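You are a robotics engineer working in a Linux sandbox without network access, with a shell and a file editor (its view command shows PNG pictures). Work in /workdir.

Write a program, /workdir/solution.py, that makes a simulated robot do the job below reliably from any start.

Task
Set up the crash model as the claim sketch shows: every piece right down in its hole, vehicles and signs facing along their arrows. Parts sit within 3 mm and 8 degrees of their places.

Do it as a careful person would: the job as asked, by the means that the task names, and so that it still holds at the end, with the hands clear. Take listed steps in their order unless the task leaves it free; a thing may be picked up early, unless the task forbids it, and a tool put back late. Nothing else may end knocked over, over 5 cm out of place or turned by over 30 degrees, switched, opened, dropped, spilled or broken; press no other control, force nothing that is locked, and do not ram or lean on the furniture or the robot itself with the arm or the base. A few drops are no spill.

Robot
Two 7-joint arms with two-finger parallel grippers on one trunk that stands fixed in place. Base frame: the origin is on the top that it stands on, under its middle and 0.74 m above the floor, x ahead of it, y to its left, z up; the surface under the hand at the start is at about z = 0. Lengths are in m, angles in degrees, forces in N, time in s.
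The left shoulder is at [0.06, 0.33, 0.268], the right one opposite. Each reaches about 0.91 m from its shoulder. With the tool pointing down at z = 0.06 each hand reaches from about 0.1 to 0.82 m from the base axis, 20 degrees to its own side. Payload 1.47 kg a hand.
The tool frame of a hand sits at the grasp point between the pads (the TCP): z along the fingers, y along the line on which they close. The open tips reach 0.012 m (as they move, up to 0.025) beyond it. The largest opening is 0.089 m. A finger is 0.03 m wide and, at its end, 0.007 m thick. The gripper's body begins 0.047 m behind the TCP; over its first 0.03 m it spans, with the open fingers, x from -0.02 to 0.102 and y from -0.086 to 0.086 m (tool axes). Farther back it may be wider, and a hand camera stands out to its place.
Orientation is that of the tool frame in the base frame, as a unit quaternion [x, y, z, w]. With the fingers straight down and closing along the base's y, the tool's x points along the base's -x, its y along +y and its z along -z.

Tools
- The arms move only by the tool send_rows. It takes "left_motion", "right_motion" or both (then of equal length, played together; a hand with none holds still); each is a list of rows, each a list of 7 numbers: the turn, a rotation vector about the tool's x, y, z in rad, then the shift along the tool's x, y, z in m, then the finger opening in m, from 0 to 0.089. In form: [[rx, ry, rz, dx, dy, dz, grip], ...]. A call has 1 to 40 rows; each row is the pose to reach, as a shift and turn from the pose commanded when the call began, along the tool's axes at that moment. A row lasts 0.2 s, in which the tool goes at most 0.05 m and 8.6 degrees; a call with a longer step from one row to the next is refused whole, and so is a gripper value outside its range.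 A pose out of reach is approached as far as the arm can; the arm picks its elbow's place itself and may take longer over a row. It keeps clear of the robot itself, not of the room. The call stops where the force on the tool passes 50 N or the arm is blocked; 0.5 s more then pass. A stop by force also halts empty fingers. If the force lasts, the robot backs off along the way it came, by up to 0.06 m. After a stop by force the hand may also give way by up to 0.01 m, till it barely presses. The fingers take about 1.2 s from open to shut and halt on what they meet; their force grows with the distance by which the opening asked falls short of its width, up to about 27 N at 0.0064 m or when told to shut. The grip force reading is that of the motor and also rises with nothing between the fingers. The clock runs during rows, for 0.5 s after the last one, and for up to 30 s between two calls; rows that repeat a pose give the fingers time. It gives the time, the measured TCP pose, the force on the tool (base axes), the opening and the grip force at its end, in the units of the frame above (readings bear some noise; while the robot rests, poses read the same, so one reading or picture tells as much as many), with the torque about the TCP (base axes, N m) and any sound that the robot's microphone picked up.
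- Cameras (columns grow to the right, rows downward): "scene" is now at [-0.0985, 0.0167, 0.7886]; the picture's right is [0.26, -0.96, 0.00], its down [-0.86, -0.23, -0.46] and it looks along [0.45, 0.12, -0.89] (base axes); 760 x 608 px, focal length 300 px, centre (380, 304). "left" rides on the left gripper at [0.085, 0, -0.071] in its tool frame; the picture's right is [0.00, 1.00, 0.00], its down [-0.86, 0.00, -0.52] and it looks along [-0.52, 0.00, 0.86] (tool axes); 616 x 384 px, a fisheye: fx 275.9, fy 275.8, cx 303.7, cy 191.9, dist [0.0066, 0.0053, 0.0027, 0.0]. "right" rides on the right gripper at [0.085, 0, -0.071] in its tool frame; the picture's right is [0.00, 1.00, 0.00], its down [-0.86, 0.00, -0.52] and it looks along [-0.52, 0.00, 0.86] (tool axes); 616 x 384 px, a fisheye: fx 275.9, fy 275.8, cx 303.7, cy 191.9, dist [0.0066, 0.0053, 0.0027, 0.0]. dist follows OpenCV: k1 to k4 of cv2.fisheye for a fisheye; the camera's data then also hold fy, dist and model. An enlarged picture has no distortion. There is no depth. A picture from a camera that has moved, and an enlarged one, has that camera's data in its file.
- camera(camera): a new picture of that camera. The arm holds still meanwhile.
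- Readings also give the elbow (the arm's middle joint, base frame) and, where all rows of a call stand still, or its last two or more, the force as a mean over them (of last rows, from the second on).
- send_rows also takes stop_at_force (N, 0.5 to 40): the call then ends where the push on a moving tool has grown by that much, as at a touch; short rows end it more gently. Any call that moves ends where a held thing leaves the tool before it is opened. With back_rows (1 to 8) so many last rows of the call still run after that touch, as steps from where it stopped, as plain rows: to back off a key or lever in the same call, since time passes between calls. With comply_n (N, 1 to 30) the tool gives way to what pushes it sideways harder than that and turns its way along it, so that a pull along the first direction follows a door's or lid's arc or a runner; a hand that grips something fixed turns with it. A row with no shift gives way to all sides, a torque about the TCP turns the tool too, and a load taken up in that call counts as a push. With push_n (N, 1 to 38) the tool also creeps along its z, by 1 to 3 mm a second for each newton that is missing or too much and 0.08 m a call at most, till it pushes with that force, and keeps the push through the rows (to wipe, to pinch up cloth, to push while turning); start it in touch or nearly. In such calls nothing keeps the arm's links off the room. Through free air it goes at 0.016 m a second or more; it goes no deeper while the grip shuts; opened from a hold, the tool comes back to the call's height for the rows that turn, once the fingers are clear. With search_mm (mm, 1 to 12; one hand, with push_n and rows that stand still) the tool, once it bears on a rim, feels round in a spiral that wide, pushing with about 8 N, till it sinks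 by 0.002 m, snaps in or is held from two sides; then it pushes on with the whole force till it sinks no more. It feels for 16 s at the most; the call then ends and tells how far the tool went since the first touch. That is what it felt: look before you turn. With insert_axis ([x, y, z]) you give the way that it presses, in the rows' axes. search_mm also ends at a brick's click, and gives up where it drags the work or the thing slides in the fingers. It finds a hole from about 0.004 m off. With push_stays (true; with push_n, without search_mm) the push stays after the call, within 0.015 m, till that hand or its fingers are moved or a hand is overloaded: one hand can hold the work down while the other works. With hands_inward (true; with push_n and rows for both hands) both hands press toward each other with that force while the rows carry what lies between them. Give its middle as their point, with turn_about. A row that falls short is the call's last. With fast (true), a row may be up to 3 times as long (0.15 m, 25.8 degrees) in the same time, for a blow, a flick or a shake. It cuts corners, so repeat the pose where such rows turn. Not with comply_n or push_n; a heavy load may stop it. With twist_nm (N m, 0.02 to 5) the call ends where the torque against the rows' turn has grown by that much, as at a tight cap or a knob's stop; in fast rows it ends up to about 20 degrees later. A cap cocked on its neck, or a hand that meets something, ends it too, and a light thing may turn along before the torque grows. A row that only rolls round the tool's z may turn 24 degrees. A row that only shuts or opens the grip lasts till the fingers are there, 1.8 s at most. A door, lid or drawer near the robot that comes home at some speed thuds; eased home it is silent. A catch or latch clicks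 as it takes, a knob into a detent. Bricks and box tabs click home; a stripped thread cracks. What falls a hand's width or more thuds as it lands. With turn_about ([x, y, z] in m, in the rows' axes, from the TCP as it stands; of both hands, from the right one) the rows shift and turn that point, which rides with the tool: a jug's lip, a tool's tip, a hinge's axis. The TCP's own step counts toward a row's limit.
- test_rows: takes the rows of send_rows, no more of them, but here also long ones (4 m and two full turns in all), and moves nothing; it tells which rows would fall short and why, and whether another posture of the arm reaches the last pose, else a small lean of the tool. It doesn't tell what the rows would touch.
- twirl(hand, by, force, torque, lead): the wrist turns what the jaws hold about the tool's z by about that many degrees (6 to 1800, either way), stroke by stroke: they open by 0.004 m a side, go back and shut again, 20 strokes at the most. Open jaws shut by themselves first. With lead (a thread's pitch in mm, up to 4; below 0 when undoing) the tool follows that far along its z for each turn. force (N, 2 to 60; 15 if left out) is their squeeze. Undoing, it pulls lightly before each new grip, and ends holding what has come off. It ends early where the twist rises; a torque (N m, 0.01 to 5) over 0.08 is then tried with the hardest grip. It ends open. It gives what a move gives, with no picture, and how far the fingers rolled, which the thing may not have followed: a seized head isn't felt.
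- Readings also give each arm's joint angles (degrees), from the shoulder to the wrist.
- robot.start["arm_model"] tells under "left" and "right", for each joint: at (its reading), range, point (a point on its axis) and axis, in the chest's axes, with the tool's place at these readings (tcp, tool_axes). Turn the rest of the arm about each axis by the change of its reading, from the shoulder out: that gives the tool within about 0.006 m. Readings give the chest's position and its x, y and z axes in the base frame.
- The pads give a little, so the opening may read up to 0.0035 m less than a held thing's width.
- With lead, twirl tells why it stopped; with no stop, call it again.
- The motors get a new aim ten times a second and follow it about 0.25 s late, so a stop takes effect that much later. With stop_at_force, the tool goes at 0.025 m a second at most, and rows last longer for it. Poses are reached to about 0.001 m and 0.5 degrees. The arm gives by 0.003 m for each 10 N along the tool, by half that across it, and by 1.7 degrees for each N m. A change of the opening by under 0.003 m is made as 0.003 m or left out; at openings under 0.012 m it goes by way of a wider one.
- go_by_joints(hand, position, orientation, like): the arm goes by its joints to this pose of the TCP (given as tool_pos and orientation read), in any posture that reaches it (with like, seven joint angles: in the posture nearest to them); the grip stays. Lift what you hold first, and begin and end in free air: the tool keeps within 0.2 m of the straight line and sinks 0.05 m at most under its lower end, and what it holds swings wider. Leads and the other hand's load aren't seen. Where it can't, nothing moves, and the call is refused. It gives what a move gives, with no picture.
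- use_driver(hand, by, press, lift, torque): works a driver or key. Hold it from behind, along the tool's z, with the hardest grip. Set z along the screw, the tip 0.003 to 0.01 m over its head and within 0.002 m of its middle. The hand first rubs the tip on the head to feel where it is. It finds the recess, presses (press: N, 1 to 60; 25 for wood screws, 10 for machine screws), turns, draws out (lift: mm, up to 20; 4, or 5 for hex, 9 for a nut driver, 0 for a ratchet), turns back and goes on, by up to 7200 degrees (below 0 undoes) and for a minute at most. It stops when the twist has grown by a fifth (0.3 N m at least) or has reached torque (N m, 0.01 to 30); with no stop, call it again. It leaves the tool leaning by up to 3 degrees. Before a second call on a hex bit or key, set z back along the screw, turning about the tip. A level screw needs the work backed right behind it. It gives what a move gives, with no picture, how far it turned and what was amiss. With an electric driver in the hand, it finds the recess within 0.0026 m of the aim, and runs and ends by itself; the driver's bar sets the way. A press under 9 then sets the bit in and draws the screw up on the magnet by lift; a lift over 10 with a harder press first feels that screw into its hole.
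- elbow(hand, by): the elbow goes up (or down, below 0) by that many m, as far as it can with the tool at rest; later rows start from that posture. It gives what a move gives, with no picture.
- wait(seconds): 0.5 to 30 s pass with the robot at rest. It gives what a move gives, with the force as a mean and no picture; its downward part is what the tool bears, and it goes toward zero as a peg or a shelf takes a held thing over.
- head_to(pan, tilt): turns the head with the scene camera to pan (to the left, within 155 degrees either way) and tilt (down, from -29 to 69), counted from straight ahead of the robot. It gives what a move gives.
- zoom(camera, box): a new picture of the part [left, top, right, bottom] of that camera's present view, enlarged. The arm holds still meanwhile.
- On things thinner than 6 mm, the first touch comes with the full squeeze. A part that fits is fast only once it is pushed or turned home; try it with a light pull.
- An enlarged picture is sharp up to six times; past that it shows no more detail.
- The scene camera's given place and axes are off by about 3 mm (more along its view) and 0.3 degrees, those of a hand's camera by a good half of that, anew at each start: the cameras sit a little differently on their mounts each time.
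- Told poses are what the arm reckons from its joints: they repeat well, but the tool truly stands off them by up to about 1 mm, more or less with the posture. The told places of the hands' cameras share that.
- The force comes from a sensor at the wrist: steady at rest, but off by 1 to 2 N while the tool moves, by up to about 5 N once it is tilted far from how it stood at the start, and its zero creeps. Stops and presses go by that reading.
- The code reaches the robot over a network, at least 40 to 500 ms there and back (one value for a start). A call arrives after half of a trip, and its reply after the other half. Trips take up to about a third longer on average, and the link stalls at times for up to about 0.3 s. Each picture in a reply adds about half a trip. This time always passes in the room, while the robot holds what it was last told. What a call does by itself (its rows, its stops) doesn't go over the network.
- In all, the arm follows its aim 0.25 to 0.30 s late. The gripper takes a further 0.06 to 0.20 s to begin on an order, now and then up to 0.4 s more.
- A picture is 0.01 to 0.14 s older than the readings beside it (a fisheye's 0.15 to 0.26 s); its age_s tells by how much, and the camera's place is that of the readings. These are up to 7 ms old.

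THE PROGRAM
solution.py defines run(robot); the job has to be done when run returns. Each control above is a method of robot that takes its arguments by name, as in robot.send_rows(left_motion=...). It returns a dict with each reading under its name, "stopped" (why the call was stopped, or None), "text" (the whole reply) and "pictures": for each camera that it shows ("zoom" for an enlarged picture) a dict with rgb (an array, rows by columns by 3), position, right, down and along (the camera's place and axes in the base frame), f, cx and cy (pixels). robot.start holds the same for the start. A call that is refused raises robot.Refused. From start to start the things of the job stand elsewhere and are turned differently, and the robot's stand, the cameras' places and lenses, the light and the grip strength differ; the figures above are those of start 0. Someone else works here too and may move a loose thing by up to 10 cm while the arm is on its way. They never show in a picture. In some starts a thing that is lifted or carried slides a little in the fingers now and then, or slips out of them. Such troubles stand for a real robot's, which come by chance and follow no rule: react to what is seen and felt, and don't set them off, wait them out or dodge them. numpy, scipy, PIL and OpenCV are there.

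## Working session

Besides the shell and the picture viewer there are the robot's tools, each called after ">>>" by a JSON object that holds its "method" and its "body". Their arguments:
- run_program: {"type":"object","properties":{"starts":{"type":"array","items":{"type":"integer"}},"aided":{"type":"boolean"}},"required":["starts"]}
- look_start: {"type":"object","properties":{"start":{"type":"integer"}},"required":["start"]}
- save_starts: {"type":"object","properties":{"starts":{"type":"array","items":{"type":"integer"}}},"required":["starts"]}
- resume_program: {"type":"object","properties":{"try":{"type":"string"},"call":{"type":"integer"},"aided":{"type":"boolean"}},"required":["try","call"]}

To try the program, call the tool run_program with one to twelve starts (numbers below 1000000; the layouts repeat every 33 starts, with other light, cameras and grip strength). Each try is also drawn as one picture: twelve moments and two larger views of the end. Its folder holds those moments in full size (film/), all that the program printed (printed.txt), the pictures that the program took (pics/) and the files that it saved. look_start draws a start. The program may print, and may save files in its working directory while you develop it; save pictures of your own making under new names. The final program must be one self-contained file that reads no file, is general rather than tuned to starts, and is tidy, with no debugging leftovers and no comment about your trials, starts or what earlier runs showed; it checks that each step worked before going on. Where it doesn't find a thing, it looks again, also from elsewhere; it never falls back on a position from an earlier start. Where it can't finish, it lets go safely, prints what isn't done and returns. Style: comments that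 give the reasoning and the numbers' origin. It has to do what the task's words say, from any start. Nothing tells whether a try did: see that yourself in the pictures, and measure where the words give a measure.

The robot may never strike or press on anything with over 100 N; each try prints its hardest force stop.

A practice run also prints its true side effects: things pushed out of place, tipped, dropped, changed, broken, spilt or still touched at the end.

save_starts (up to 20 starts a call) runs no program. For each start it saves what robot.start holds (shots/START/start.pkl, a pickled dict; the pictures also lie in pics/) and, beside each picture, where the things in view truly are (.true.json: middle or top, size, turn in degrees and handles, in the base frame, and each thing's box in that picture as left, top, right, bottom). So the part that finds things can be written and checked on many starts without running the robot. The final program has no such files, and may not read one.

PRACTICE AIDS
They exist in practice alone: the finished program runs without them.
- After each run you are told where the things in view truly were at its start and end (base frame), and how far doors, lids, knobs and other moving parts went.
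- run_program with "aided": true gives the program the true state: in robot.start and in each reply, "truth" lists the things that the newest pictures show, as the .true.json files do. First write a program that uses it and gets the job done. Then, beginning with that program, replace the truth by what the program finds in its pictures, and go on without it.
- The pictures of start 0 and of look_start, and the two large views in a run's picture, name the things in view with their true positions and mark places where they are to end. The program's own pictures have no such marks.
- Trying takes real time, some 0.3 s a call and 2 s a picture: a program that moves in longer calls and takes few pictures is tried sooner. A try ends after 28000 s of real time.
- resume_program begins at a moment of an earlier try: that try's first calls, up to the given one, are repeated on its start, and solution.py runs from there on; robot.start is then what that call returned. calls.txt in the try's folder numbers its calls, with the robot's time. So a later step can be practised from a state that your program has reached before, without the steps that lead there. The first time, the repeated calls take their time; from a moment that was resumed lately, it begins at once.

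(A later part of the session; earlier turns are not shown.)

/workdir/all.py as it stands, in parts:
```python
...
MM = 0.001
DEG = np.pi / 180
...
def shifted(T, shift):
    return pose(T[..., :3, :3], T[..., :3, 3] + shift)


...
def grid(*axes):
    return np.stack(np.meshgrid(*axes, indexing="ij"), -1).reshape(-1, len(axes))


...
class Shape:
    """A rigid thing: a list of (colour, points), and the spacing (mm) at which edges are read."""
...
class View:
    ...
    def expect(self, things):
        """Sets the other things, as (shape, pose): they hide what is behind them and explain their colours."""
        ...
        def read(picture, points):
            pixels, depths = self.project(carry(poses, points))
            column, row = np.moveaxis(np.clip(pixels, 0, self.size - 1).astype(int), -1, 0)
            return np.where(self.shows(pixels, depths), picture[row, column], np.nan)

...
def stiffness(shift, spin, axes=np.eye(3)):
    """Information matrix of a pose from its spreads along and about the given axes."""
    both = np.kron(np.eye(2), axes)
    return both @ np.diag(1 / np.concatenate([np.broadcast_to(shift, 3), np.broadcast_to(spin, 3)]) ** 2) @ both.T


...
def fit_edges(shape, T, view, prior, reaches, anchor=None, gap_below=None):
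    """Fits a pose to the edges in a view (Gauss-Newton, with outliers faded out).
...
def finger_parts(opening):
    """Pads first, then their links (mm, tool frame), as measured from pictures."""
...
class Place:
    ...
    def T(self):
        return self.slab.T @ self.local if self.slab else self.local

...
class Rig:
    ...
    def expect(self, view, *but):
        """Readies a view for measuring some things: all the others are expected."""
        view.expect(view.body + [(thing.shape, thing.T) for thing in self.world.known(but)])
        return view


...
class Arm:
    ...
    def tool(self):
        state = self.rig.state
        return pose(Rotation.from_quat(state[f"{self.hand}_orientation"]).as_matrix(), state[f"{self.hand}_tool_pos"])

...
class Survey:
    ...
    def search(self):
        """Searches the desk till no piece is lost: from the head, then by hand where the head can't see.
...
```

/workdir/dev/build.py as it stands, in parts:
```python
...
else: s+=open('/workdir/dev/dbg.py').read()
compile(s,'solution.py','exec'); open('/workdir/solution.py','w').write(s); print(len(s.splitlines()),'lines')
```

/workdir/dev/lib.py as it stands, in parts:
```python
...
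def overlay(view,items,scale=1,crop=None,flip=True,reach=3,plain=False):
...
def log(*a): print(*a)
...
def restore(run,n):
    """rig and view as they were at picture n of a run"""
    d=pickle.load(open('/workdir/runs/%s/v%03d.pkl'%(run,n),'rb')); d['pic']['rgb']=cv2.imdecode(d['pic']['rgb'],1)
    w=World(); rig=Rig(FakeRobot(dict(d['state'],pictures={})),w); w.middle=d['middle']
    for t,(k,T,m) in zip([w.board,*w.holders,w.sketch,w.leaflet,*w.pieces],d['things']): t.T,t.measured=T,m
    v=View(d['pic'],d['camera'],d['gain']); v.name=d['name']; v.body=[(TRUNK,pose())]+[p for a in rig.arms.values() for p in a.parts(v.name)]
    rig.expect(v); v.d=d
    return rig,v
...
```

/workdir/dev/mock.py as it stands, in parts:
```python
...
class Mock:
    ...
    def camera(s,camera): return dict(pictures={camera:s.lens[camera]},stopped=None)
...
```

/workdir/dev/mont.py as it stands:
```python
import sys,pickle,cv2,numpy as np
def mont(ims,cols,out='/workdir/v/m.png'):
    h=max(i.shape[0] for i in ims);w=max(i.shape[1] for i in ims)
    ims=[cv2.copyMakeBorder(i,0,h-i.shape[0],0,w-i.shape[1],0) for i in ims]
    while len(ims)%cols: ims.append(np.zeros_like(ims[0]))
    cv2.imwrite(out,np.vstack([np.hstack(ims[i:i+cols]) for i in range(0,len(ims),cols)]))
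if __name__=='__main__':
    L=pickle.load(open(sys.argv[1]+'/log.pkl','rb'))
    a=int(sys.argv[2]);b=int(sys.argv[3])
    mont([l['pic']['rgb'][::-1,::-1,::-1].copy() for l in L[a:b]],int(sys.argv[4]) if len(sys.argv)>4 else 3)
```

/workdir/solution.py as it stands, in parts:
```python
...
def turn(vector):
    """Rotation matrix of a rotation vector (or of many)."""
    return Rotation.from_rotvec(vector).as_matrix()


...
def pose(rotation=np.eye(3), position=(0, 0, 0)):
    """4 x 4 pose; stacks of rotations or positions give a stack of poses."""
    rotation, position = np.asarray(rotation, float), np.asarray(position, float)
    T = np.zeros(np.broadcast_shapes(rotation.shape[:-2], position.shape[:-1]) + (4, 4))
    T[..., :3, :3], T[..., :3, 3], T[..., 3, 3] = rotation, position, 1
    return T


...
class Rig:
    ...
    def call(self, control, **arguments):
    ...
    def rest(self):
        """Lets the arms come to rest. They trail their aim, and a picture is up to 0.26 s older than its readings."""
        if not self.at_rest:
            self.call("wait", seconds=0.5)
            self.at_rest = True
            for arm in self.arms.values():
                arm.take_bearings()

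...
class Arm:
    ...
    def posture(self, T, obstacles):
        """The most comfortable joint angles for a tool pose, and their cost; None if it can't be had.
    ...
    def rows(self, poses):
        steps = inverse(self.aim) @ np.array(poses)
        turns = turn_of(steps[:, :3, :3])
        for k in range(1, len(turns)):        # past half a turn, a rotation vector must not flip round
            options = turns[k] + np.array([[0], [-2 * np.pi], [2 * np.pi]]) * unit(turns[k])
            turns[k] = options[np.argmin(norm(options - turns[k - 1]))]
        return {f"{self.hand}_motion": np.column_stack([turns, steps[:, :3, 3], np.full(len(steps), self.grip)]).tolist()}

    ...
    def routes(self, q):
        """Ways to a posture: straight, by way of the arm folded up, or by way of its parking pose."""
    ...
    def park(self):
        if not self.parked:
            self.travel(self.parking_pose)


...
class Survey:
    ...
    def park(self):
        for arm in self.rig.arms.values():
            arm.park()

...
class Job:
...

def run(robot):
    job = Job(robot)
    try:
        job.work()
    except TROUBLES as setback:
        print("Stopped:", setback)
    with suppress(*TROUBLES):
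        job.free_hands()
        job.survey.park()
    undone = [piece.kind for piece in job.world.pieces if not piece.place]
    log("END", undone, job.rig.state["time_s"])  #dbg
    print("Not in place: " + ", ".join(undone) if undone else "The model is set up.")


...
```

View /workdir/v/m.png

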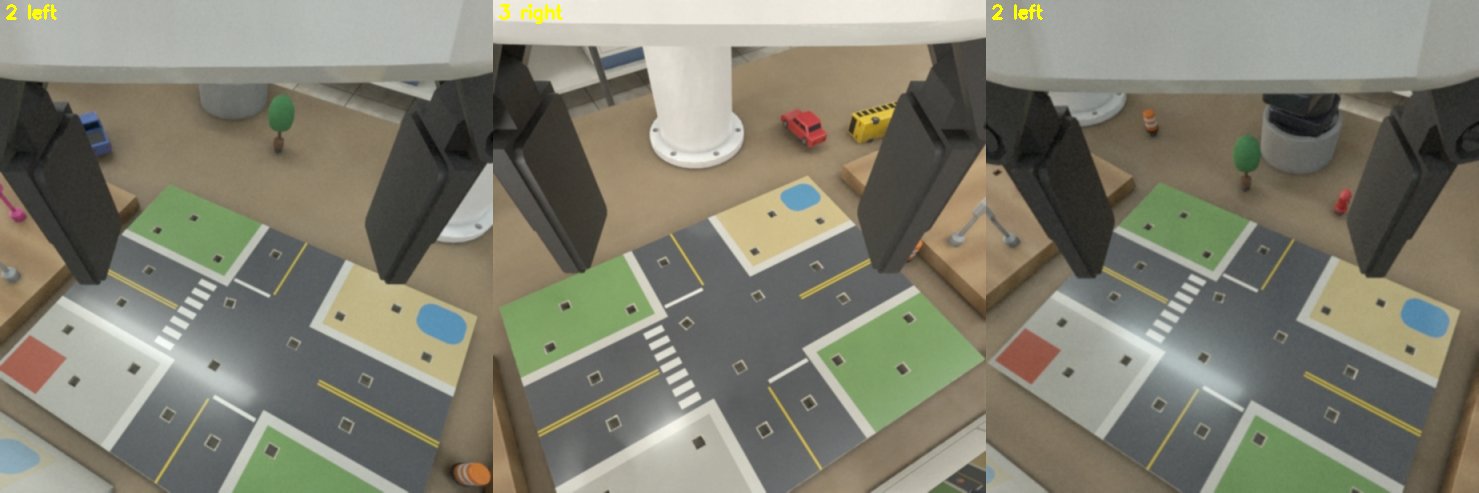

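```bash
cd /workdir; cat > dev/t40.py <<'E'
exec(open('/workdir/dev/lib.py').read())
import re
runs=sorted(d for d in os.listdir('runs') if re.match(r'01[2-7]_',d))
seen=set()
for run in runs:
    if run.split('_')[1] in seen or not os.path.exists('runs/%s/log.txt'%run): continue
    seen.add(run.split('_')[1])
    L=open('runs/%s/log.txt'%run).read().split('\n')
    for i,l in enumerate(L):
        if '] pads ' in l:
            n=int(re.search(r'picture (\d+)',[x for x in L[:i] if 'picture' in x][-1]).group(1))
            rig,v=restore(run,n); arm=rig.arms[v.name]; v.expect([])
            sh=Shape(finger_parts(arm.gap)[:4])
            out=[]
            for d in [0*X,*(3*MM*np.vstack([np.eye(3),-np.eye(3)]))]:
                P,s=fit_edges(sh,shifted(arm.tool,d),v,stiffness(2*MM,0.05*DEG),(14,8,4,3),arm.tool)
                out.append((s,arm.tool[:3,:3].T@(arm.tool-P)[:3,3]/MM))
            b=max(out,key=lambda o:o[0])
            print(run,v.name,'first %.2f'%out[0][0],out[0][1].round(1),'best %.2f'%b[0],b[1].round(1),' '.join('%.2f'%o[0] for o in out))
E
python dev/t40.py
```

```text
012_start1 left first 0.76 [-2.2  0.5  3.1] best 0.76 [-2.2  0.5  3.1] 0.76 0.76 0.76 0.76 0.74 0.35 0.64
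012_start1 right first 0.72 [-0.4  1.8  2.5] best 0.72 [-0.4  1.8  2.5] 0.72 0.72 0.72 0.72 0.36 0.35 0.56
012_start13 left first 0.74 [-2.   1.   3.3] best 0.74 [-2.   1.   3.4] 0.74 0.67 0.74 0.74 0.74 0.37 0.50
012_start13 right first 0.72 [ 2.   1.  -0.9] best 0.72 [ 2.   1.  -0.9] 0.72 0.71 0.72 0.71 0.72 0.40 0.71
012_start19 left first 0.75 [-2.6 -1.2  0.5] best 0.75 [-2.6 -1.2  0.5] 0.75 0.74 0.40 0.75 0.29 0.75 0.63
012_start19 right first 0.72 [-0.4  1.   1.3] best 0.72 [-0.4  1.   1.3] 0.72 0.72 0.72 0.72 0.35 0.65 0.69
012_start22 left first 0.70 [ 0.2 -1.6  1.6] best 0.70 [ 0.2 -1.6  1.7] 0.70 0.69 0.41 0.70 0.35 0.70 0.61
012_start22 right first 0.71 [-0.3 -0.2 -1.2] best 0.72 [-0.3 -0.2 -1.2] 0.71 0.71 0.72 0.71 0.72 0.71 0.71
012_start26 left first 0.62 [-1.8 -0.2  4.4] best 0.75 [-1.7 -0.1  5.4] 0.62 0.51 0.51 0.75 0.38 0.40 0.45
012_start26 right first 0.63 [-1.6  0.9  2.4] best 0.68 [-1.6  0.9  2.7] 0.63 0.63 0.31 0.68 0.35 0.35 0.61
012_start31 left first 0.71 [-1.2  0.1  3. ] best 0.76 [-1.1  0.1  3.1] 0.71 0.67 0.67 0.76 0.67 0.36 0.52
012_start31 right first 0.74 [-1.  -1.3  0.8] best 0.74 [-1.  -1.3  0.8] 0.74 0.74 0.34 0.74 0.74 0.74 0.68
015_start27 left first 0.72 [-1.4  1.6  1.1] best 0.73 [-1.4  1.6  1.2] 0.72 0.68 0.71 0.73 0.73 0.34 0.62
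015_start27 right first 0.74 [1.  0.2 1.6] best 0.74 [1.  0.2 1.6] 0.74 0.72 0.73 0.73 0.73 0.73 0.62
015_start6 left first 0.75 [-2.2 -0.2  0.8] best 0.75 [-2.2 -0.2  0.8] 0.75 0.75 0.72 0.75 0.41 0.38 0.66
015_start6 right first 0.66 [-0.2  0.3 -0.1] best 0.66 [-0.2  0.3 -0.1] 0.66 0.66 0.62 0.58 0.53 0.66 0.54
017_start0 left first 0.73 [-2.9  1.8  1. ] best 0.73 [-2.9  1.8  1. ] 0.73 0.73 0.73 0.73 0.69 0.38 0.62
017_start0 right first 0.74 [-1.9 -1.2  1.1] best 0.74 [-2.  -1.2  1.1] 0.74 0.74 0.35 0.74 0.74 0.74 0.74
017_start2 left first 0.76 [-2.   0.2  1.8] best 0.76 [-2.   0.2  1.8] 0.76 0.75 0.75 0.75 0.75 0.37 0.63
017_start2 right first 0.72 [0.5 0.5 1.9] best 0.72 [0.5 0.5 1.9] 0.72 0.71 0.72 0.72 0.71 0.71 0.66
017_start3 left first 0.73 [-0.6 -0.7  2. ] best 0.73 [-0.6 -0.7  2. ] 0.73 0.73 0.73 0.73 0.37 0.73 0.62
017_start3 right first 0.72 [ 0.3  0.3 -0.8] best 0.72 [ 0.3  0.3 -0.8] 0.72 0.72 0.72 0.72 0.72 0.71 0.71
017_start4 left first 0.69 [ 2.9 -0.6  0.6] best 0.70 [ 2.9 -0.6  0.7] 0.69 0.67 0.45 0.70 0.69 0.69 0.61
017_start4 right first 0.75 [-1.4 -0.7  2.6] best 0.75 [-1.4 -0.7  2.6] 0.75 0.75 0.33 0.75 0.75 0.75 0.66
017_start5 left first 0.77 [-2.6 -1.4  3.8] best 0.77 [-2.6 -1.4  3.9] 0.77 0.77 0.44 0.77 0.40 0.75 0.52
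017_start5 right first 0.43 [2.3 0.8 2.1] best 0.57 [-2.4 -1.8  5.6] 0.43 0.48 0.40 0.57 0.46 0.45 0.34
```

```bash
cd /workdir; cat > dev/t40.py <<'E'
exec(open('/workdir/dev/lib.py').read())
import re
runs=sorted(d for d in os.listdir('runs') if re.match(r'01[2-7]_',d))
seen=set(); ims=[]
for run in runs:
    if run.split('_')[1] in seen or not os.path.exists('runs/%s/log.txt'%run): continue
    seen.add(run.split('_')[1])
    L=open('runs/%s/log.txt'%run).read().split('\n')
    for i,l in enumerate(L):
        if '] pads ' in l:
            n=int(re.search(r'picture (\d+)',[x for x in L[:i] if 'picture' in x][-1]).group(1))
            rig,v=restore(run,n); arm=rig.arms[v.name]; v.expect([])
            sh=Shape(finger_parts(arm.gap)[:4])
            out=[]; t=time.time()
            for d in grid(*[(-3,0,3)]*3)*MM:
                P,s=fit_edges(sh,shifted(arm.tool,v.camera[:3,:3]@d),v,stiffness(3*MM,0.05*DEG),(12,8,4,3),arm.tool)
                out.append((s,arm.tool[:3,:3].T@(arm.tool-P)[:3,3]/MM,P))
            b=max(out,key=lambda o:o[0])
            P,s=fit_edges(sh,b[2],v,stiffness(3*MM,0.05*DEG),(6,4,3),arm.tool)
            print(run,v.name,'best %.2f'%b[0],b[1].round(1),'again %.2f'%s,(arm.tool[:3,:3].T@(arm.tool-P)[:3,3]/MM).round(1),sum(o[0]>b[0]-0.03 for o in out),'%.1fs'%(time.time()-t))
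            if run in('017_start5','012_start26'): ims.append(overlay(v,[(sh,P)],1.2))
mont(ims,2)
E
python dev/t40.py
```

```text
012_start1 left best 0.76 [-2.2  0.5  3.1] again 0.76 [-2.2  0.5  3.1] 6 0.3s
012_start1 right best 0.73 [-0.4  1.8  2.6] again 0.72 [-0.4  1.8  2.6] 10 0.3s
012_start13 left best 0.75 [-2.   1.   3.5] again 0.75 [-2.   1.   3.4] 8 0.3s
012_start13 right best 0.72 [ 2.   1.  -0.9] again 0.72 [ 2.   1.  -0.9] 12 0.3s
012_start19 left best 0.75 [-2.6 -1.2  0.5] again 0.75 [-2.6 -1.2  0.5] 6 0.3s
012_start19 right best 0.73 [-0.4  1.   1.4] again 0.72 [-0.4  1.   1.3] 13 0.3s
012_start22 left best 0.70 [ 0.2 -1.6  1.7] again 0.70 [ 0.2 -1.6  1.7] 10 0.3s
012_start22 right best 0.72 [-0.3 -0.2 -1.2] again 0.71 [-0.3 -0.2 -1.2] 12 0.3s
012_start26 left best 0.75 [-1.7 -0.1  5.5] again 0.75 [-1.7 -0.1  5.4] 3 0.3s
012_start26 right best 0.68 [-1.6  0.9  2.7] again 0.68 [-1.6  0.9  2.7] 6 0.3s
012_start31 left best 0.76 [-1.1  0.   3.1] again 0.76 [-1.1  0.1  3.1] 5 0.3s
012_start31 right best 0.74 [-1.  -1.3  0.8] again 0.74 [-1.  -1.3  0.8] 12 0.3s
015_start27 left best 0.74 [-1.4  1.6  1.3] again 0.73 [-1.4  1.6  1.2] 9 0.3s
015_start27 right best 0.74 [1.  0.2 1.6] again 0.73 [1.  0.2 1.6] 9 0.3s
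015_start6 left best 0.76 [-2.1 -0.2  0.9] again 0.75 [-2.2 -0.2  0.8] 6 0.3s
015_start6 right best 0.66 [-0.2  0.3 -0.1] again 0.66 [-0.2  0.3 -0.1] 6 0.3s
017_start0 left best 0.73 [-2.9  1.8  1. ] again 0.73 [-2.9  1.8  1. ] 8 0.3s
017_start0 right best 0.74 [-1.9 -1.2  1.2] again 0.74 [-1.9 -1.2  1.1] 9 0.3s
017_start2 left best 0.76 [-2.   0.2  1.8] again 0.75 [-2.   0.2  1.8] 7 0.3s
017_start2 right best 0.72 [0.5 0.5 1.9] again 0.71 [0.5 0.5 1.9] 13 0.3s
017_start3 left best 0.74 [-0.6 -0.7  2. ] again 0.73 [-0.6 -0.7  2. ] 11 0.3s
017_start3 right best 0.72 [ 0.3  0.3 -0.8] again 0.72 [ 0.3  0.3 -0.8] 11 0.3s
017_start4 left best 0.71 [ 2.9 -0.6  0.9] again 0.71 [ 2.9 -0.6  0.7] 5 0.3s
017_start4 right best 0.76 [-1.4 -0.7  2.5] again 0.75 [-1.4 -0.7  2.6] 9 0.3s
017_start5 left best 0.78 [-2.6 -1.4  3.9] again 0.77 [-2.6 -1.4  3.9] 7 0.3s
017_start5 right best 0.74 [-2.5 -1.8  7.1] again 0.74 [-2.4 -1.8  7.1] 3 0.3s
```

View /workdir/v/m.png

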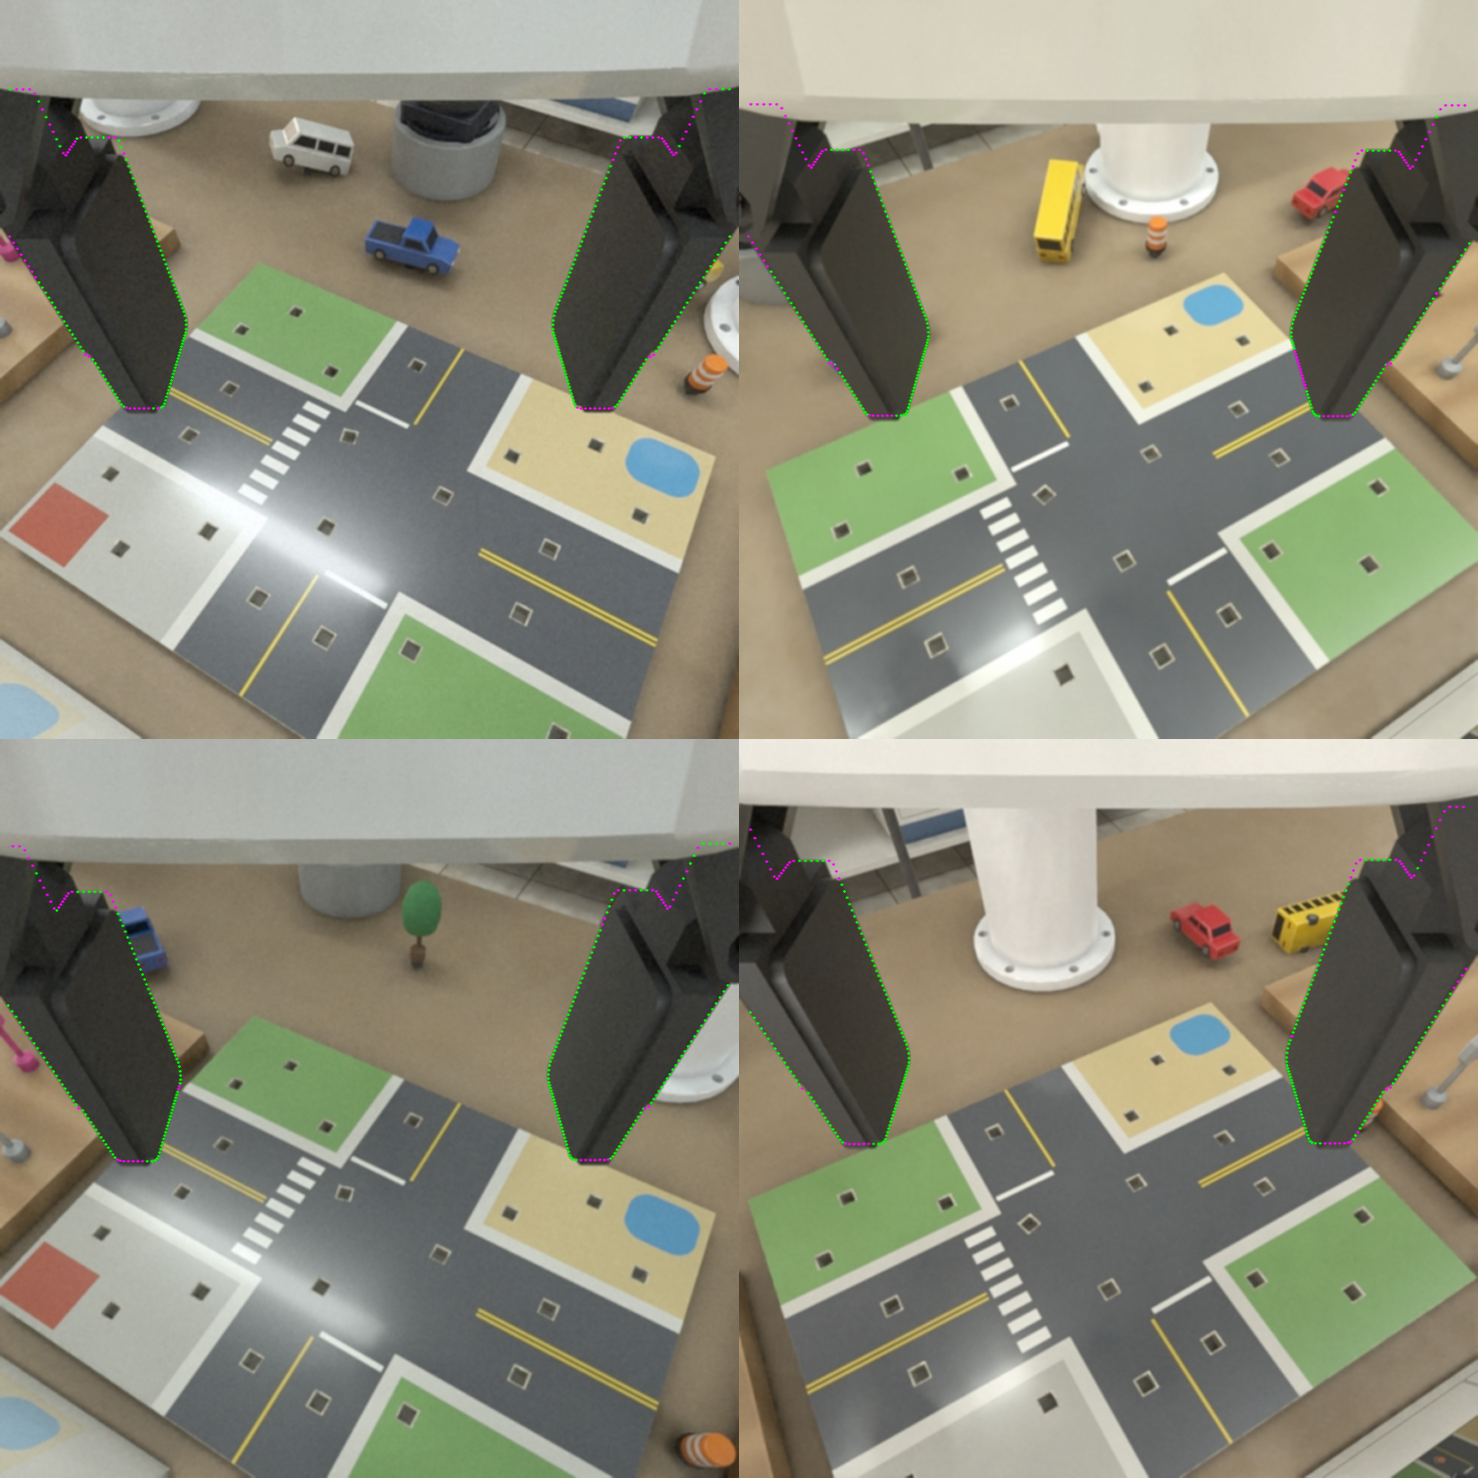

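```bash
cd /workdir; grep -n "MOVE car\|no way\|test of\|replan car\|SETBACK\|found car\|examined car\|no plan\|unwound\|missed" runs/017_start0/log.txt | cut -c1-230 | head -70
```

```text
53:[16]   found car scene 0.85 [ 84. 163.  16.] up 1.00
102:[52]   examined car as car 0.87 [ 80.7 162.5  15.6] moved 3.1 up 1.00 gap -0.5 plain
150:[65] MOVE car up 1.00 right w68 tip [ 0. -4.  5.] lean -10/-10 cost 5.3 -> OWN t=156
153:[65]   examined car as car 0.89 [ 82.4 163.1  15.6] moved 1.9 up 1.00 gap -0.4 plain
157:[66]   replan car up 1.00 right w68 tip [ 0. -4.  5.] lean -10/-10 cost 3.8 -> OWN
159:[66] SETBACK Setback("the car didn't come between the pads") 
160:[66] MOVE car up 1.00 right w68 tip [ 0. -4.  5.] lean -10/-10 cost 4.3 -> OWN t=176
163:[66]   examined car as car 0.00 [ 82.4 163.1  16. ] moved 0.3 up 1.00 gap -0.0 plain
164:[66] SETBACK Setback('the car is not where it was') 
184:[69]   found car scene 0.83 [  4. 140.  16.] up 0.93
188:[70]   examined car as car 0.85 [  3.6 140.   15.6] moved 1.0 up 0.94 gap -0.5 plain
190:[70] MOVE car up 0.94 right w26 tip [-9.  0. 10.] lean 1/-21 cost 6.2 -> OWN t=202
192:[70]   test of 35 + 2 right hand would fall short: row 33 (row 33: the arm would meet the other arm; short by 0.023 m and 5.0 degrees; another posture of the arm reaches the last pose)
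193:[70]   test of 35 + 2 right hand would fall short: row ..37 (row 33: the arm would meet the other arm; short by 0.025 m and 6.0 degrees; another posture of the arm reaches the last pose)
194:[70]   test of 35 + 2 right hand would fall short: row ..37 (row 33: the arm would meet the other arm; short by 0.024 m and 8.0 degrees; another posture of the arm reaches the last pose)
195:[70]   unwound [-43. -29.  -2. 105.  -1. 104.   0.]
196:[70]   test of 36 + 2 right hand would fall short: row 34 (row 34: the arm would meet the other arm; short by 0.012 m and 2.0 degrees; another posture of the arm reaches the last pose)
197:[70]   test of 36 + 2 right hand would fall short: row 35 (row 35: the arm would meet the other arm; short by 0.019 m and 4.0 degrees; another posture of the arm reaches the last pose)
198:[70]   test of 37 + 2 right hand would fall short: row ..39 (row 35: the arm would meet the other arm; short by 0.03 m and 6.0 degrees; another posture of the arm reaches the last pose)
199:[70]   no way
200:[70]   replan car up 0.94 right w26 tip [-9.  0. 10.] lean -1/21 cost 5.6 -> OWN
201:[70]   test of 27 + 2 right hand would fall short: row ..29 (row 26: the arm would meet the other arm; short by 0.025 m and 1.0 degrees; another posture of the arm reaches the last pose)
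202:[70]   test of 30 + 2 right hand would fall short: row ..32 (row 29: the arm would meet the other arm; short by 0.045 m and 3.0 degrees; another posture of the arm reaches the last pose)
203:[70]   test of 28 + 2 right hand would fall short: row ..30 (row 27: the arm would meet the other arm; short by 0.045 m and 3.0 degrees; another posture of the arm reaches the last pose)
204:[70]   no way
205:[71]   replan car up 0.94 left w24 tip [10.  0. 24.] lean 60/39 cost 9.2 -> OWN
206:[71]   unwound [-43. -29.  -2. 105.  -0. 104.   0.]
207:[71]   no way
208:[72]   replan car up 0.94 right w26 tip [11.  0. 15.] lean 60/41 cost 8.3 -> hole
212:[72]   examined car as car 0.90 [  2.7 141.5  16.3] moved 1.9 up 0.94 gap 0.2 plain
215:[73] SETBACK Setback('there is no grip on the car') 
216:[73] no plan for car
250:[77] no plan for car
289:[81] no plan for car
321:[86] no plan for car
353:[89] no plan for car
385:[93] no plan for car
419:[100] no plan for car
452:[103] no plan for car
486:[109] no plan for car
519:[111] no plan for car
552:[118] no plan for car
585:[124] no plan for car
617:[128] no plan for car
652:[131] no plan for car
685:[134] no plan for car
686:[135] no plan for car
718:[136] MOVE car up 0.94 right w26 tip [-9.  0. 10.] lean -1/20 cost 5.1 -> OWN t=858
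719:[136]   no way
720:[137]   replan car up 0.94 right w26 tip [-9.  0. 10.] lean 1/-20 cost 5.4 -> OWN
721:[137]   no way
722:[137]   replan car up 0.94 left w24 tip [10.  0. 24.] lean 60/40 cost 10.5 -> OWN
723:[137]   unwound [-44. -29.  -0. 105.  -0. 104.   1.]
724:[138]   no way
725:[138] SETBACK Setback('there is no grip on the car') 
726:[139] no plan for car
727:[140] no plan for car
757:[142] MOVE car up 0.94 right w26 tip [-9.  0. 10.] lean -1/20 cost 6.5 -> OWN t=869
758:[142]   no way
759:[142]   replan car up 0.94 right w26 tip [-9.  0. 10.] lean 1/-20 cost 6.6 -> OWN
760:[142]   no way
761:[142]   replan car up 0.94 left w24 tip [10.  0. 24.] lean 60/40 cost 9.6 -> OWN
762:[142]   no way
763:[143] SETBACK Setback('there is no grip on the car') 
764:[144] no plan for car
765:[144] no plan for car
795:[146] MOVE car up 0.94 right w26 tip [-9.  0. 10.] lean 1/-20 cost 5.4 -> OWN t=869
796:[146]   no way
797:[146]   replan car up 0.94 right w26 tip [-9.  0. 10.] lean -1/20 cost 5.7 -> OWN
798:[146]   no way
```

```bash
cd /workdir; grep -n "MOVE car\|no way\|test of\|replan car\|SETBACK\|found car\|examined car\|no plan\|unwound\|missed by [1-9][0-9]" runs/017_start4/log.txt | cut -c1-230 | head -60; cat src/e_body.py
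```

```text
57:[14]   found car scene 0.52 [151. 293.  34.] up 0.12
95:[47]   examined car as car 0.01 [168.  308.1  32.4] moved 22.4 up 0.44 gap 0.0 plain
117:[54]   examined car as car 0.86 [167.  308.2  16.2] moved 28.3 up 0.93 gap -0.2 plain
230:[91] no plan for car
261:[96] no plan for car
292:[102] no plan for car
321:[108] no plan for car
323:[109]   test of 18 + 2 left hand would fall short: row ..20 (row 15: the arm would meet the robot's body; short by 0.019 m and 7.0 degrees; another posture of the arm reaches the last pose)
324:[109]   test of 27 + 2 left hand would fall short: row ..29 (row 25: the arm would meet the robot's body; short by 0.007 m and 3.0 degrees; another posture of the arm reaches the last pose)
325:[109]   test of 26 + 2 left hand would fall short: row ..27 (row 23: the arm would meet the robot's body; short by 0.033 m and 7.0 degrees; another posture of the arm reaches the last pose)
326:[109]   no way
356:[111] MOVE car up 0.93 left w28 tip [ 7.  0. 11.] lean -36/-50 cost 21.8 -> hole t=390
361:[111]   examined car as car 0.83 [167.  309.   15.9] moved 0.9 up 0.93 gap -0.5 plain
364:[113]   replan car up 0.93 left w24 tip [-4.  0. 30.] lean -45/-38 cost 11.6 -> flat [0.4 0.  0.9]
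365:[113]   missed by 29.9 mm 0.6 deg [  84.  -71. -100.  146.  142.  -71. -120.]
367:[113] SETBACK Setback("the car didn't come between the pads") 
368:[115] MOVE car up 0.93 left w24 tip [-4.  0. 30.] lean -45/-38 cost 11.7 -> flat [0.4 0.  0.9] t=406
369:[115]   test of 33 + 2 left hand would fall short: row ..35 (row 34: the arm would meet the robot's body; short by 0.029 m and 0.0 degrees; no clear posture reaches the last pose from here)
370:[115]   test of 38 + 2 left hand would fall short: row ..40 (row 39: the arm would meet the robot's body; short by 0.029 m and 0.0 degrees; no clear posture reaches the last pose from here)
371:[115]   test of 38 + 2 left hand would fall short: row ..40 (row 39: the arm would meet the robot's body; short by 0.029 m and 0.0 degrees; no clear posture reaches the last pose from here)
372:[115]   unwound [-36. -33.  -3. 136.   7. 108.  -2.]
373:[115]   test of 5 + 2 left hand would fall short: row ..7 (row 6: the arm would meet the robot's body; short by 0.026 m and 0.0 degrees; no clear posture reaches the last pose from here)
374:[115]   test of 16 + 2 left hand would fall short: row ..18 (row 17: the arm would meet the robot's body; short by 0.026 m and 0.0 degrees; no clear posture reaches the last pose from here)
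375:[115]   test of 17 + 2 left hand would fall short: row ..19 (row 18: the arm would meet the robot's body; short by 0.026 m and 0.0 degrees; no clear posture reaches the last pose from here)
376:[115]   no way
377:[117] SETBACK Setback('there is no grip on the car') 
378:[118] no plan for car
411:[123] no plan for car
445:[127] no plan for car
480:[136] no plan for car
510:[140] no plan for car
552:[148] no plan for car
583:[151] no plan for car
615:[158] no plan for car
656:[166] no plan for car
688:[176]   missed by 98.0 mm 41.8 deg [ 18.  31.  49. 110. -32.  51.  35.]
689:[176] SETBACK Setback('the school sign slipped out') 
722:[190] no plan for car
750:[211] no plan for car
776:[216] no plan for car
858:[223] SETBACK Setback('there is no grip on the school sign') 
859:[224] no plan for car
943:[229] SETBACK Setback('there is no grip on the school sign') 
944:[230] no plan for car
1024:[237] SETBACK Setback('there is no grip on the school sign') 
1025:[239] no plan for car
1108:[248] SETBACK Setback('there is no grip on the school sign') 
1109:[250] no plan for car
1189:[254] SETBACK Setback('there is no grip on the school sign') 
1190:[255] no plan for car
1270:[264] SETBACK Setback('there is no grip on the school sign') 
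1271:[266] no plan for car
1356:[274] SETBACK Setback('there is no grip on the school sign') 
1357:[276] MOVE car up 0.93 left w28 tip [ 5.  0. 14.] lean 55/48 cost 16.8 -> flat [0.4 0.  0.9] t=1718
1362:[277]   examined car as car 0.82 [164.6 307.2  16.4] moved 3.1 up 0.93 gap 0.0 plain
1365:[279] SETBACK Setback('there is no grip on the car') 
1366:[281] no plan for car
1405:[285] MOVE car up 0.93 left w24 tip [-6.  0. 29.] lean 64/58 cost 10.1 -> flat [0.4 0.  0.9] t=1787
1406:[285]   test of 24 + 2 left hand would fall short: row ..26 (row 25: the arm would meet the robot's body; short by 0.023 m and 0.0 degrees; no clear posture reaches the last pose from here)
1407:[285]   test of 25 + 2 left hand would fall short: row ..27 (row 26: the arm would meet the robot's body; short by 0.023 m and 0.0 degrees; no clear posture reaches the last pose from here)


# ---------------------------------------------------------------- the robot's body

SIDES = {"left": 1, "right": -1}
# Links and joint ranges of the arms, as robot.start["arm_model"] tells them.
UPPER_ARM, FOREARM, HAND = np.array([[0.0525, 0, 0.293], [-0.0775, 0, 0.3425], [-0.076, 0, 0.2468]])
JOINT_LOW = np.radians([-175, -116, -175, -3, -175, -95, -175])
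JOINT_HIGH = np.radians([175, 118, 175, 181, 175, 178, 175])
CAMERA = pose(np.column_stack([Y, unit([-0.856, 0, -0.517]), unit([-0.517, 0, 0.856])]), (0.085, 0, -0.071))
FULLY_OPEN = 0.0889


def shoulder(hand):
    return np.array([0.06, 0.33 * SIDES[hand], 0.268])


def about(axis, angles):
    return turn(np.multiply.outer(angles, axis))


def forward(hand, q):
    """Tool poses for rows of joint angles, and the balls (centres, radii) that enclose the arm's links."""
    s, q = -SIDES[hand], np.asarray(q).T
    R2 = about(Z, s * q[0]) @ about(Y, q[1])
    R3 = R2 @ about(Z, s * q[2])
    R4 = R3 @ about(Y, q[3])
    R6 = R4 @ about(Z, s * q[4]) @ about(Y, q[5])
    elbow = shoulder(hand) + R3 @ UPPER_ARM
    wrist = elbow + R4 @ FOREARM
    tool = pose(R6 @ about(Z, s * q[6] + np.pi), wrist + R6 @ HAND)
    balls = [shoulder(hand) + R2 @ Z * d for d in (0.08, 0.14, 0.2)] + [elbow]
    balls += [elbow + R4 @ (FOREARM[0], 0, d) for d in np.arange(0.04, 0.31, 0.05)] + [wrist]
    balls += [carry(tool, -Z * d) for d in (0.27, 0.235, 0.2, 0.165)]
    return tool, np.stack(balls, -2)


# Radii of these balls: upper arm, elbow, forearm, wrist, and the hand's shank.
LINK_RADII = np.array([0.075] * 3 + [0.085] + [0.055] * 6 + [0.07] + [0.045] * 4)
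BEYOND_ELBOW = np.s_[4:]


def arm_postures(hand, T):
    """All joint angles that reach a tool pose, with the last joint in steps of 3 degrees.

    That joint fixes the wrist's place, its distance the elbow's bend, and the wrist's cross axis,
    which stands square to the forearm, the plane of the arm.
    """
    s = -SIDES[hand]
    q7 = np.radians(np.arange(-171, 172, 3))
    R6 = T[:3, :3] @ about(Z, -s * q7 - np.pi)
    span = T[:3, 3] - R6 @ HAND - shoulder(hand)
    bend = (norm(span) ** 2 - UPPER_ARM @ UPPER_ARM - FOREARM @ FOREARM) / (2 * norm(UPPER_ARM) * norm(FOREARM))
    q4 = np.arccos(np.clip(bend, -1, 1)) + np.arctan2(*UPPER_ARM[::2]) - np.arctan2(*FOREARM[::2])
    E = about(Y, q4)
    own, line, cross_axis = unit(UPPER_ARM + E @ FOREARM), unit(span), R6[:, :, 1]
    own_side = np.cross(Y, own)
    along = (cross_axis * line).sum(1)
    square = cross_axis - along[:, None] * line
    cosine = -(E[:, :, 2] * own).sum(1) * along / ((E[:, :, 2] * own_side).sum(1) * norm(square) + 1e-12)
    possible = (np.abs(bend) < 0.98) & (np.abs(cosine) < 1)
    found = []
    for swing, lean in product((1, -1), repeat=2):
        sine = swing * np.sqrt(np.maximum(1 - cosine ** 2, 0))
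        side = cosine[:, None] * unit(square) + sine[:, None] * np.cross(line, unit(square))
        R3 = np.stack([side, np.cross(line, side), line], 2) @ np.stack([own_side, 0 * own + Y, own], 1)
        M = np.swapaxes(R3 @ E, 1, 2) @ R6
        found.append(np.column_stack([
            s * np.arctan2(lean * R3[:, 1, 2], lean * R3[:, 0, 2]), lean * np.arccos(np.clip(R3[:, 2, 2], -1, 1)),
            s * np.arctan2(lean * R3[:, 2, 1], -lean * R3[:, 2, 0]), q4,
            s * np.arctan2(-M[:, 0, 1], M[:, 1, 1]), np.arctan2(-M[:, 2, 0], M[:, 2, 2]), q7])[possible])
    q = np.vstack(found)
    return q[((q > JOINT_LOW + 6 * DEG) & (q < JOINT_HIGH - 6 * DEG)).all(1)]


def fingertip(opening):
    """How far the tips reach beyond the TCP: the fingers swing on 55 mm links."""
    return np.sqrt(0.055 ** 2 - (0.035465 - (FULLY_OPEN - opening) / 2) ** 2) - 0.03004


PAD_WIDTH, PAD_LENGTH, PAD_CORNER = 30 * MM, 39 * MM, 4 * MM


def finger_parts(opening):
    """Pads first, then their links (mm, tool frame), as measured from pictures."""
    y, tip = opening / 2 / MM, fingertip(opening) / MM
    pad = np.vstack([lathe((4, 0), sides=12)[:, :2] + (x, tip - 4) for x in (-11, 11)] + [grid((-15, 15), (tip - 39,))])

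    def link(half, *joints):
        discs = np.vstack([lathe((r, 0), sides=8)[:, :2] + (at_y, at_z) for at_y, at_z, r in joints])
        return prism(discs, (-half, half))[:, [1, 0, 2]]

    root, knee, knuckle = (y + 11, tip - 46, 8), (y + 25, tip - 61, 7), (0.73 * y + 47, tip - 80, 7)
    finger = [prism(pad, (y, y + 7)), box((-8, 8), (y + 7, y + 13), (tip - 48, tip - 10)), link(8, root, knee),
              link(7, knee, knuckle), link(14, root, (20, -72, 8)), link(7, knuckle, (35, -85, 8))]
    return [("black", part * (1, side, 1)) for part in finger for side in (1, -1)]


HAND_PARTS = [("white", np.vstack([box((-22, 22), (-50, 50), (-47,)), box((-33, 33), (-50, 50), (-110,)), lathe((38, -150))])),
              ("black", box((-55, -30), (-15, 15), (-120, -80))), ("black", box((70, 102), (-22, 22), (-100, -65))),
              ("black", np.vstack([box((30, 40), (-15, 15), (-130, -115)), box((80, 90), (-15, 15), (-105, -90))]))]


@lru_cache(None)
def gripper_shape(opening_mm, with_camera):
    return Shape(finger_parts(opening_mm * MM) + HAND_PARTS[:4 if with_camera else 1])


@lru_cache(None)
def gripper_balls(opening_mm, fine):
    """Points on the gripper's edges and faces (or just its corners), and the room that each is to have."""
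    points, room = [], []
    for k, solid in enumerate(gripper_shape(opening_mm, True).solids):
        pitch, margin = (4 * MM, 0) if k < 4 else (9 * MM, 2 * MM) if k < 12 else (11 * MM, 6 * MM)
        skin = solid.corners
        if fine:
            inner = grid(*(np.linspace(a, b, int((b - a) / pitch) + 2) for a, b in zip(skin.min(0), skin.max(0))))
            depth = (inner @ solid.planes[:, :3].T + solid.planes[:, 3]).max(1)
            skin = np.vstack([skin, solid.edge_points(pitch)[:, :3], inner[(depth < 1e-5) & (depth > -pitch / 2)]])
        skin = skin[np.unique(np.round(skin / (0.6 * pitch if k > 1 else MM)), axis=0, return_index=True)[1]]
        points.append(skin)
        room.append(np.full(len(skin), margin))
    return np.vstack(points), np.concatenate(room)


def arm_shape(balls):
    """The arm's links as white solids, for what they hide in a picture."""
    skins = (balls[:, None] + 1.1 * LINK_RADII[:, None, None] * sphere(20)) / MM
    return Shape([("white", skins[list(link)].reshape(-1, 3)) for link in ((0, 2), (2, 3), (3, 4), (4, 9), (10, 11), (11, 14))])


# The arms' pedestals and the head's mast, which leans back to the scene camera.
PEDESTALS = [("white", lathe(*rings) + (60, y, 0)) for y in (330, -330)
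             for rings in (((64, 0), (64, 12)), ((47, 0), (47, 170)), ((75, 170), (85, 270), (60, 335)))]
MAST = [("grey", lathe((56, 0), (56, 12))), ("black", box((-35, 65), (-32, 32), (0, 90))),
        ("grey", np.vstack([box((-30, 30), (-25, 25), (60,)), box((-170, -110), (-25, 25), (680,))]))]
TRUNK = Shape(PEDESTALS + MAST)
```

```bash
cd /workdir; cat dev/build.py; cp solution.py /tmp/solution_017.py; cat > dev/probe_body.py <<'E'


def run(robot):
    import json
    job = Job(robot)
    rig = job.rig
    for arm in rig.arms.values():
        arm.line(shifted(arm.aim, np.array([-0.05, 0, 0.12])))
    job.survey.park()
    rig.rest()
    out = []
    cases = []
    for hand, centre, phis in (("left", (0.06, 0.33), (-90, -45, 0, 45, 90)), ("right", (0.06, 0.33), (-135, -90, -45, 0)), ("left", (0, 0), (0, 45, 90))):
        for phi in phis:
            for lean, delta in [(0, 0)] + list(product((25, 45, 65), (-90, -45, 0, 45, 90))):
                for roll in (0, 90, 180, 270):
                    cases.append((hand, centre, phi, lean, delta, roll, 0.036))
                    if delta == 0 and phi == 0:
                        cases.append((hand, centre, phi, lean, delta, roll, 0.085))
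    for hand, centre, phi, lean, delta, roll, grip in cases:
        arm = rig.arms[hand]
        arm.grip = grip
        out_dir = turn(Z * phi * DEG) @ X
        R = turn(Z * (phi + delta) * DEG) @ turn(Y * lean * DEG) @ np.diag([1, -1, -1]) @ turn(Z * roll * DEG)
        radii = np.arange(0.21, 0.05, -0.006)
        line = [pose(R, np.array([*centre, 0.025]) + r * out_dir) for r in radii]
        T = shifted(line[0], Z * 0.12)
        q, _ = arm.posture(line[0], [])
        q, _ = arm.posture(T, []) if q is not None else (None, 0)
        if q is None:
            continue
        way = next((w for w in arm.routes(q) if w is not None), None)
        if way is None:
            continue
        sparse = way[np.linspace(len(way) - 1, 0, 40 - len(line)).astype(int)[::-1]]
        try:
            text = rig.call("test_rows", **arm.rows([*sparse, *line]))["text"]
        except Setback as e:
            text = "REFUSED " + str(e)
        out.append(dict(case=(hand, centre, phi, lean, delta, roll, grip), text=text, n=len(sparse)))
        if len(out) % 50 == 0:
            json.dump(out, open("probe.json", "w"))
    json.dump(out, open("probe.json", "w"))
    print(len(out), "of", len(cases))
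E
python dev/build.py; python - <<'E'
s=open('/workdir/solution.py').read()
i=s.index('def run(robot):')
open('/workdir/solution.py','w').write(s[:i]+'\n'.join(l for l in s[i:].split('\n') if '#dbg' in l and 'END' not in l)+open('/workdir/dev/probe_body.py').read())
E
python -m py_compile solution.py && echo ok
```

```text
import glob,sys,re
s=''.join(open(f).read() for f in sorted(glob.glob('/workdir/src/*.py')))
if '--final' in sys.argv: s=''.join(l for l in s.splitlines(True) if not l.rstrip().endswith('#dbg'))
else: s+=open('/workdir/dev/dbg.py').read()
compile(s,'solution.py','exec'); open('/workdir/solution.py','w').write(s); print(len(s.splitlines()),'lines')
2549 lines
ok
```

>>> {"method": "run_program", "body": {"starts": [4], "aided": true}}

```text
start 4: the program ran to its end; ended at 105 s after 538 calls; force stops 0; side effects: none; picture: runs/018_start4/film.png
truly, at the start (base frame, m): model pickup middle [0.323, -0.349, 0.019], turned 37.0 degrees; model car middle [0.167, 0.309, 0.016], turned 40.0 degrees; model bus middle [0.188, 0.496, 0.014], turned 165.0 degrees; model van middle [0.185, -0.334, 0.021], turned -71.0 degrees; model barrel middle [0.379, 0.552, 0.016], turned -63.0 degrees; model barrel middle [0.074, -0.19, 0.016], turned -165.0 degrees; model hydrant middle [0.083, 0.096, 0.018], turned 149.0 degrees; impact marker middle [0.256, -0.247, 0.04], turned -96.0 degrees; stop sign middle [0.321, -0.196, 0.046], turned -96.0 degrees; stop sign middle [0.339, 0.311, 0.046], turned -90.0 degrees; speed limit sign middle [0.339, 0.421, 0.046], turned -90.0 degrees; school sign middle [0.444, -0.195, 0.039], turned -94.0 degrees; model street lamp middle [0.375, -0.257, 0.05], turned -96.0 degrees; model tree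 middle [0.104, -0.024, 0.035], turned 154.0 degrees; model tree middle [0.3, 0.464, 0.035], turned 159.0 degrees; leaflet middle [0.568, 0.268, 0.133], turned -90.0 degrees
truly, at the end (base frame, m): model pickup middle [0.323, -0.349, 0.019], turned 37.0 degrees; model car middle [0.167, 0.309, 0.016], turned 40.0 degrees; model bus middle [0.188, 0.496, 0.014], turned 165.0 degrees; model van middle [0.185, -0.334, 0.021], turned -71.0 degrees; model barrel middle [0.379, 0.552, 0.016], turned -63.0 degrees; model barrel middle [0.074, -0.19, 0.016], turned -165.0 degrees; model hydrant middle [0.083, 0.096, 0.018], turned 149.0 degrees; impact marker middle [0.256, -0.247, 0.04], turned -96.0 degrees; stop sign middle [0.321, -0.196, 0.046], turned -96.0 degrees; stop sign middle [0.339, 0.311, 0.046], turned -90.0 degrees; speed limit sign middle [0.339, 0.421, 0.046], turned -90.0 degrees; school sign middle [0.444, -0.195, 0.039], turned -94.0 degrees; model street lamp middle [0.375, -0.257, 0.05], turned -96.0 degrees; model tree middle [0.104, -0.024, 0.035], turned 154.0 degrees; model tree middle [0.3, 0.464, 0.035], turned 159.0 degrees; lollipop middle [0.449, -0.79, 0.167], turned -180.0 degrees
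529 of 816
```

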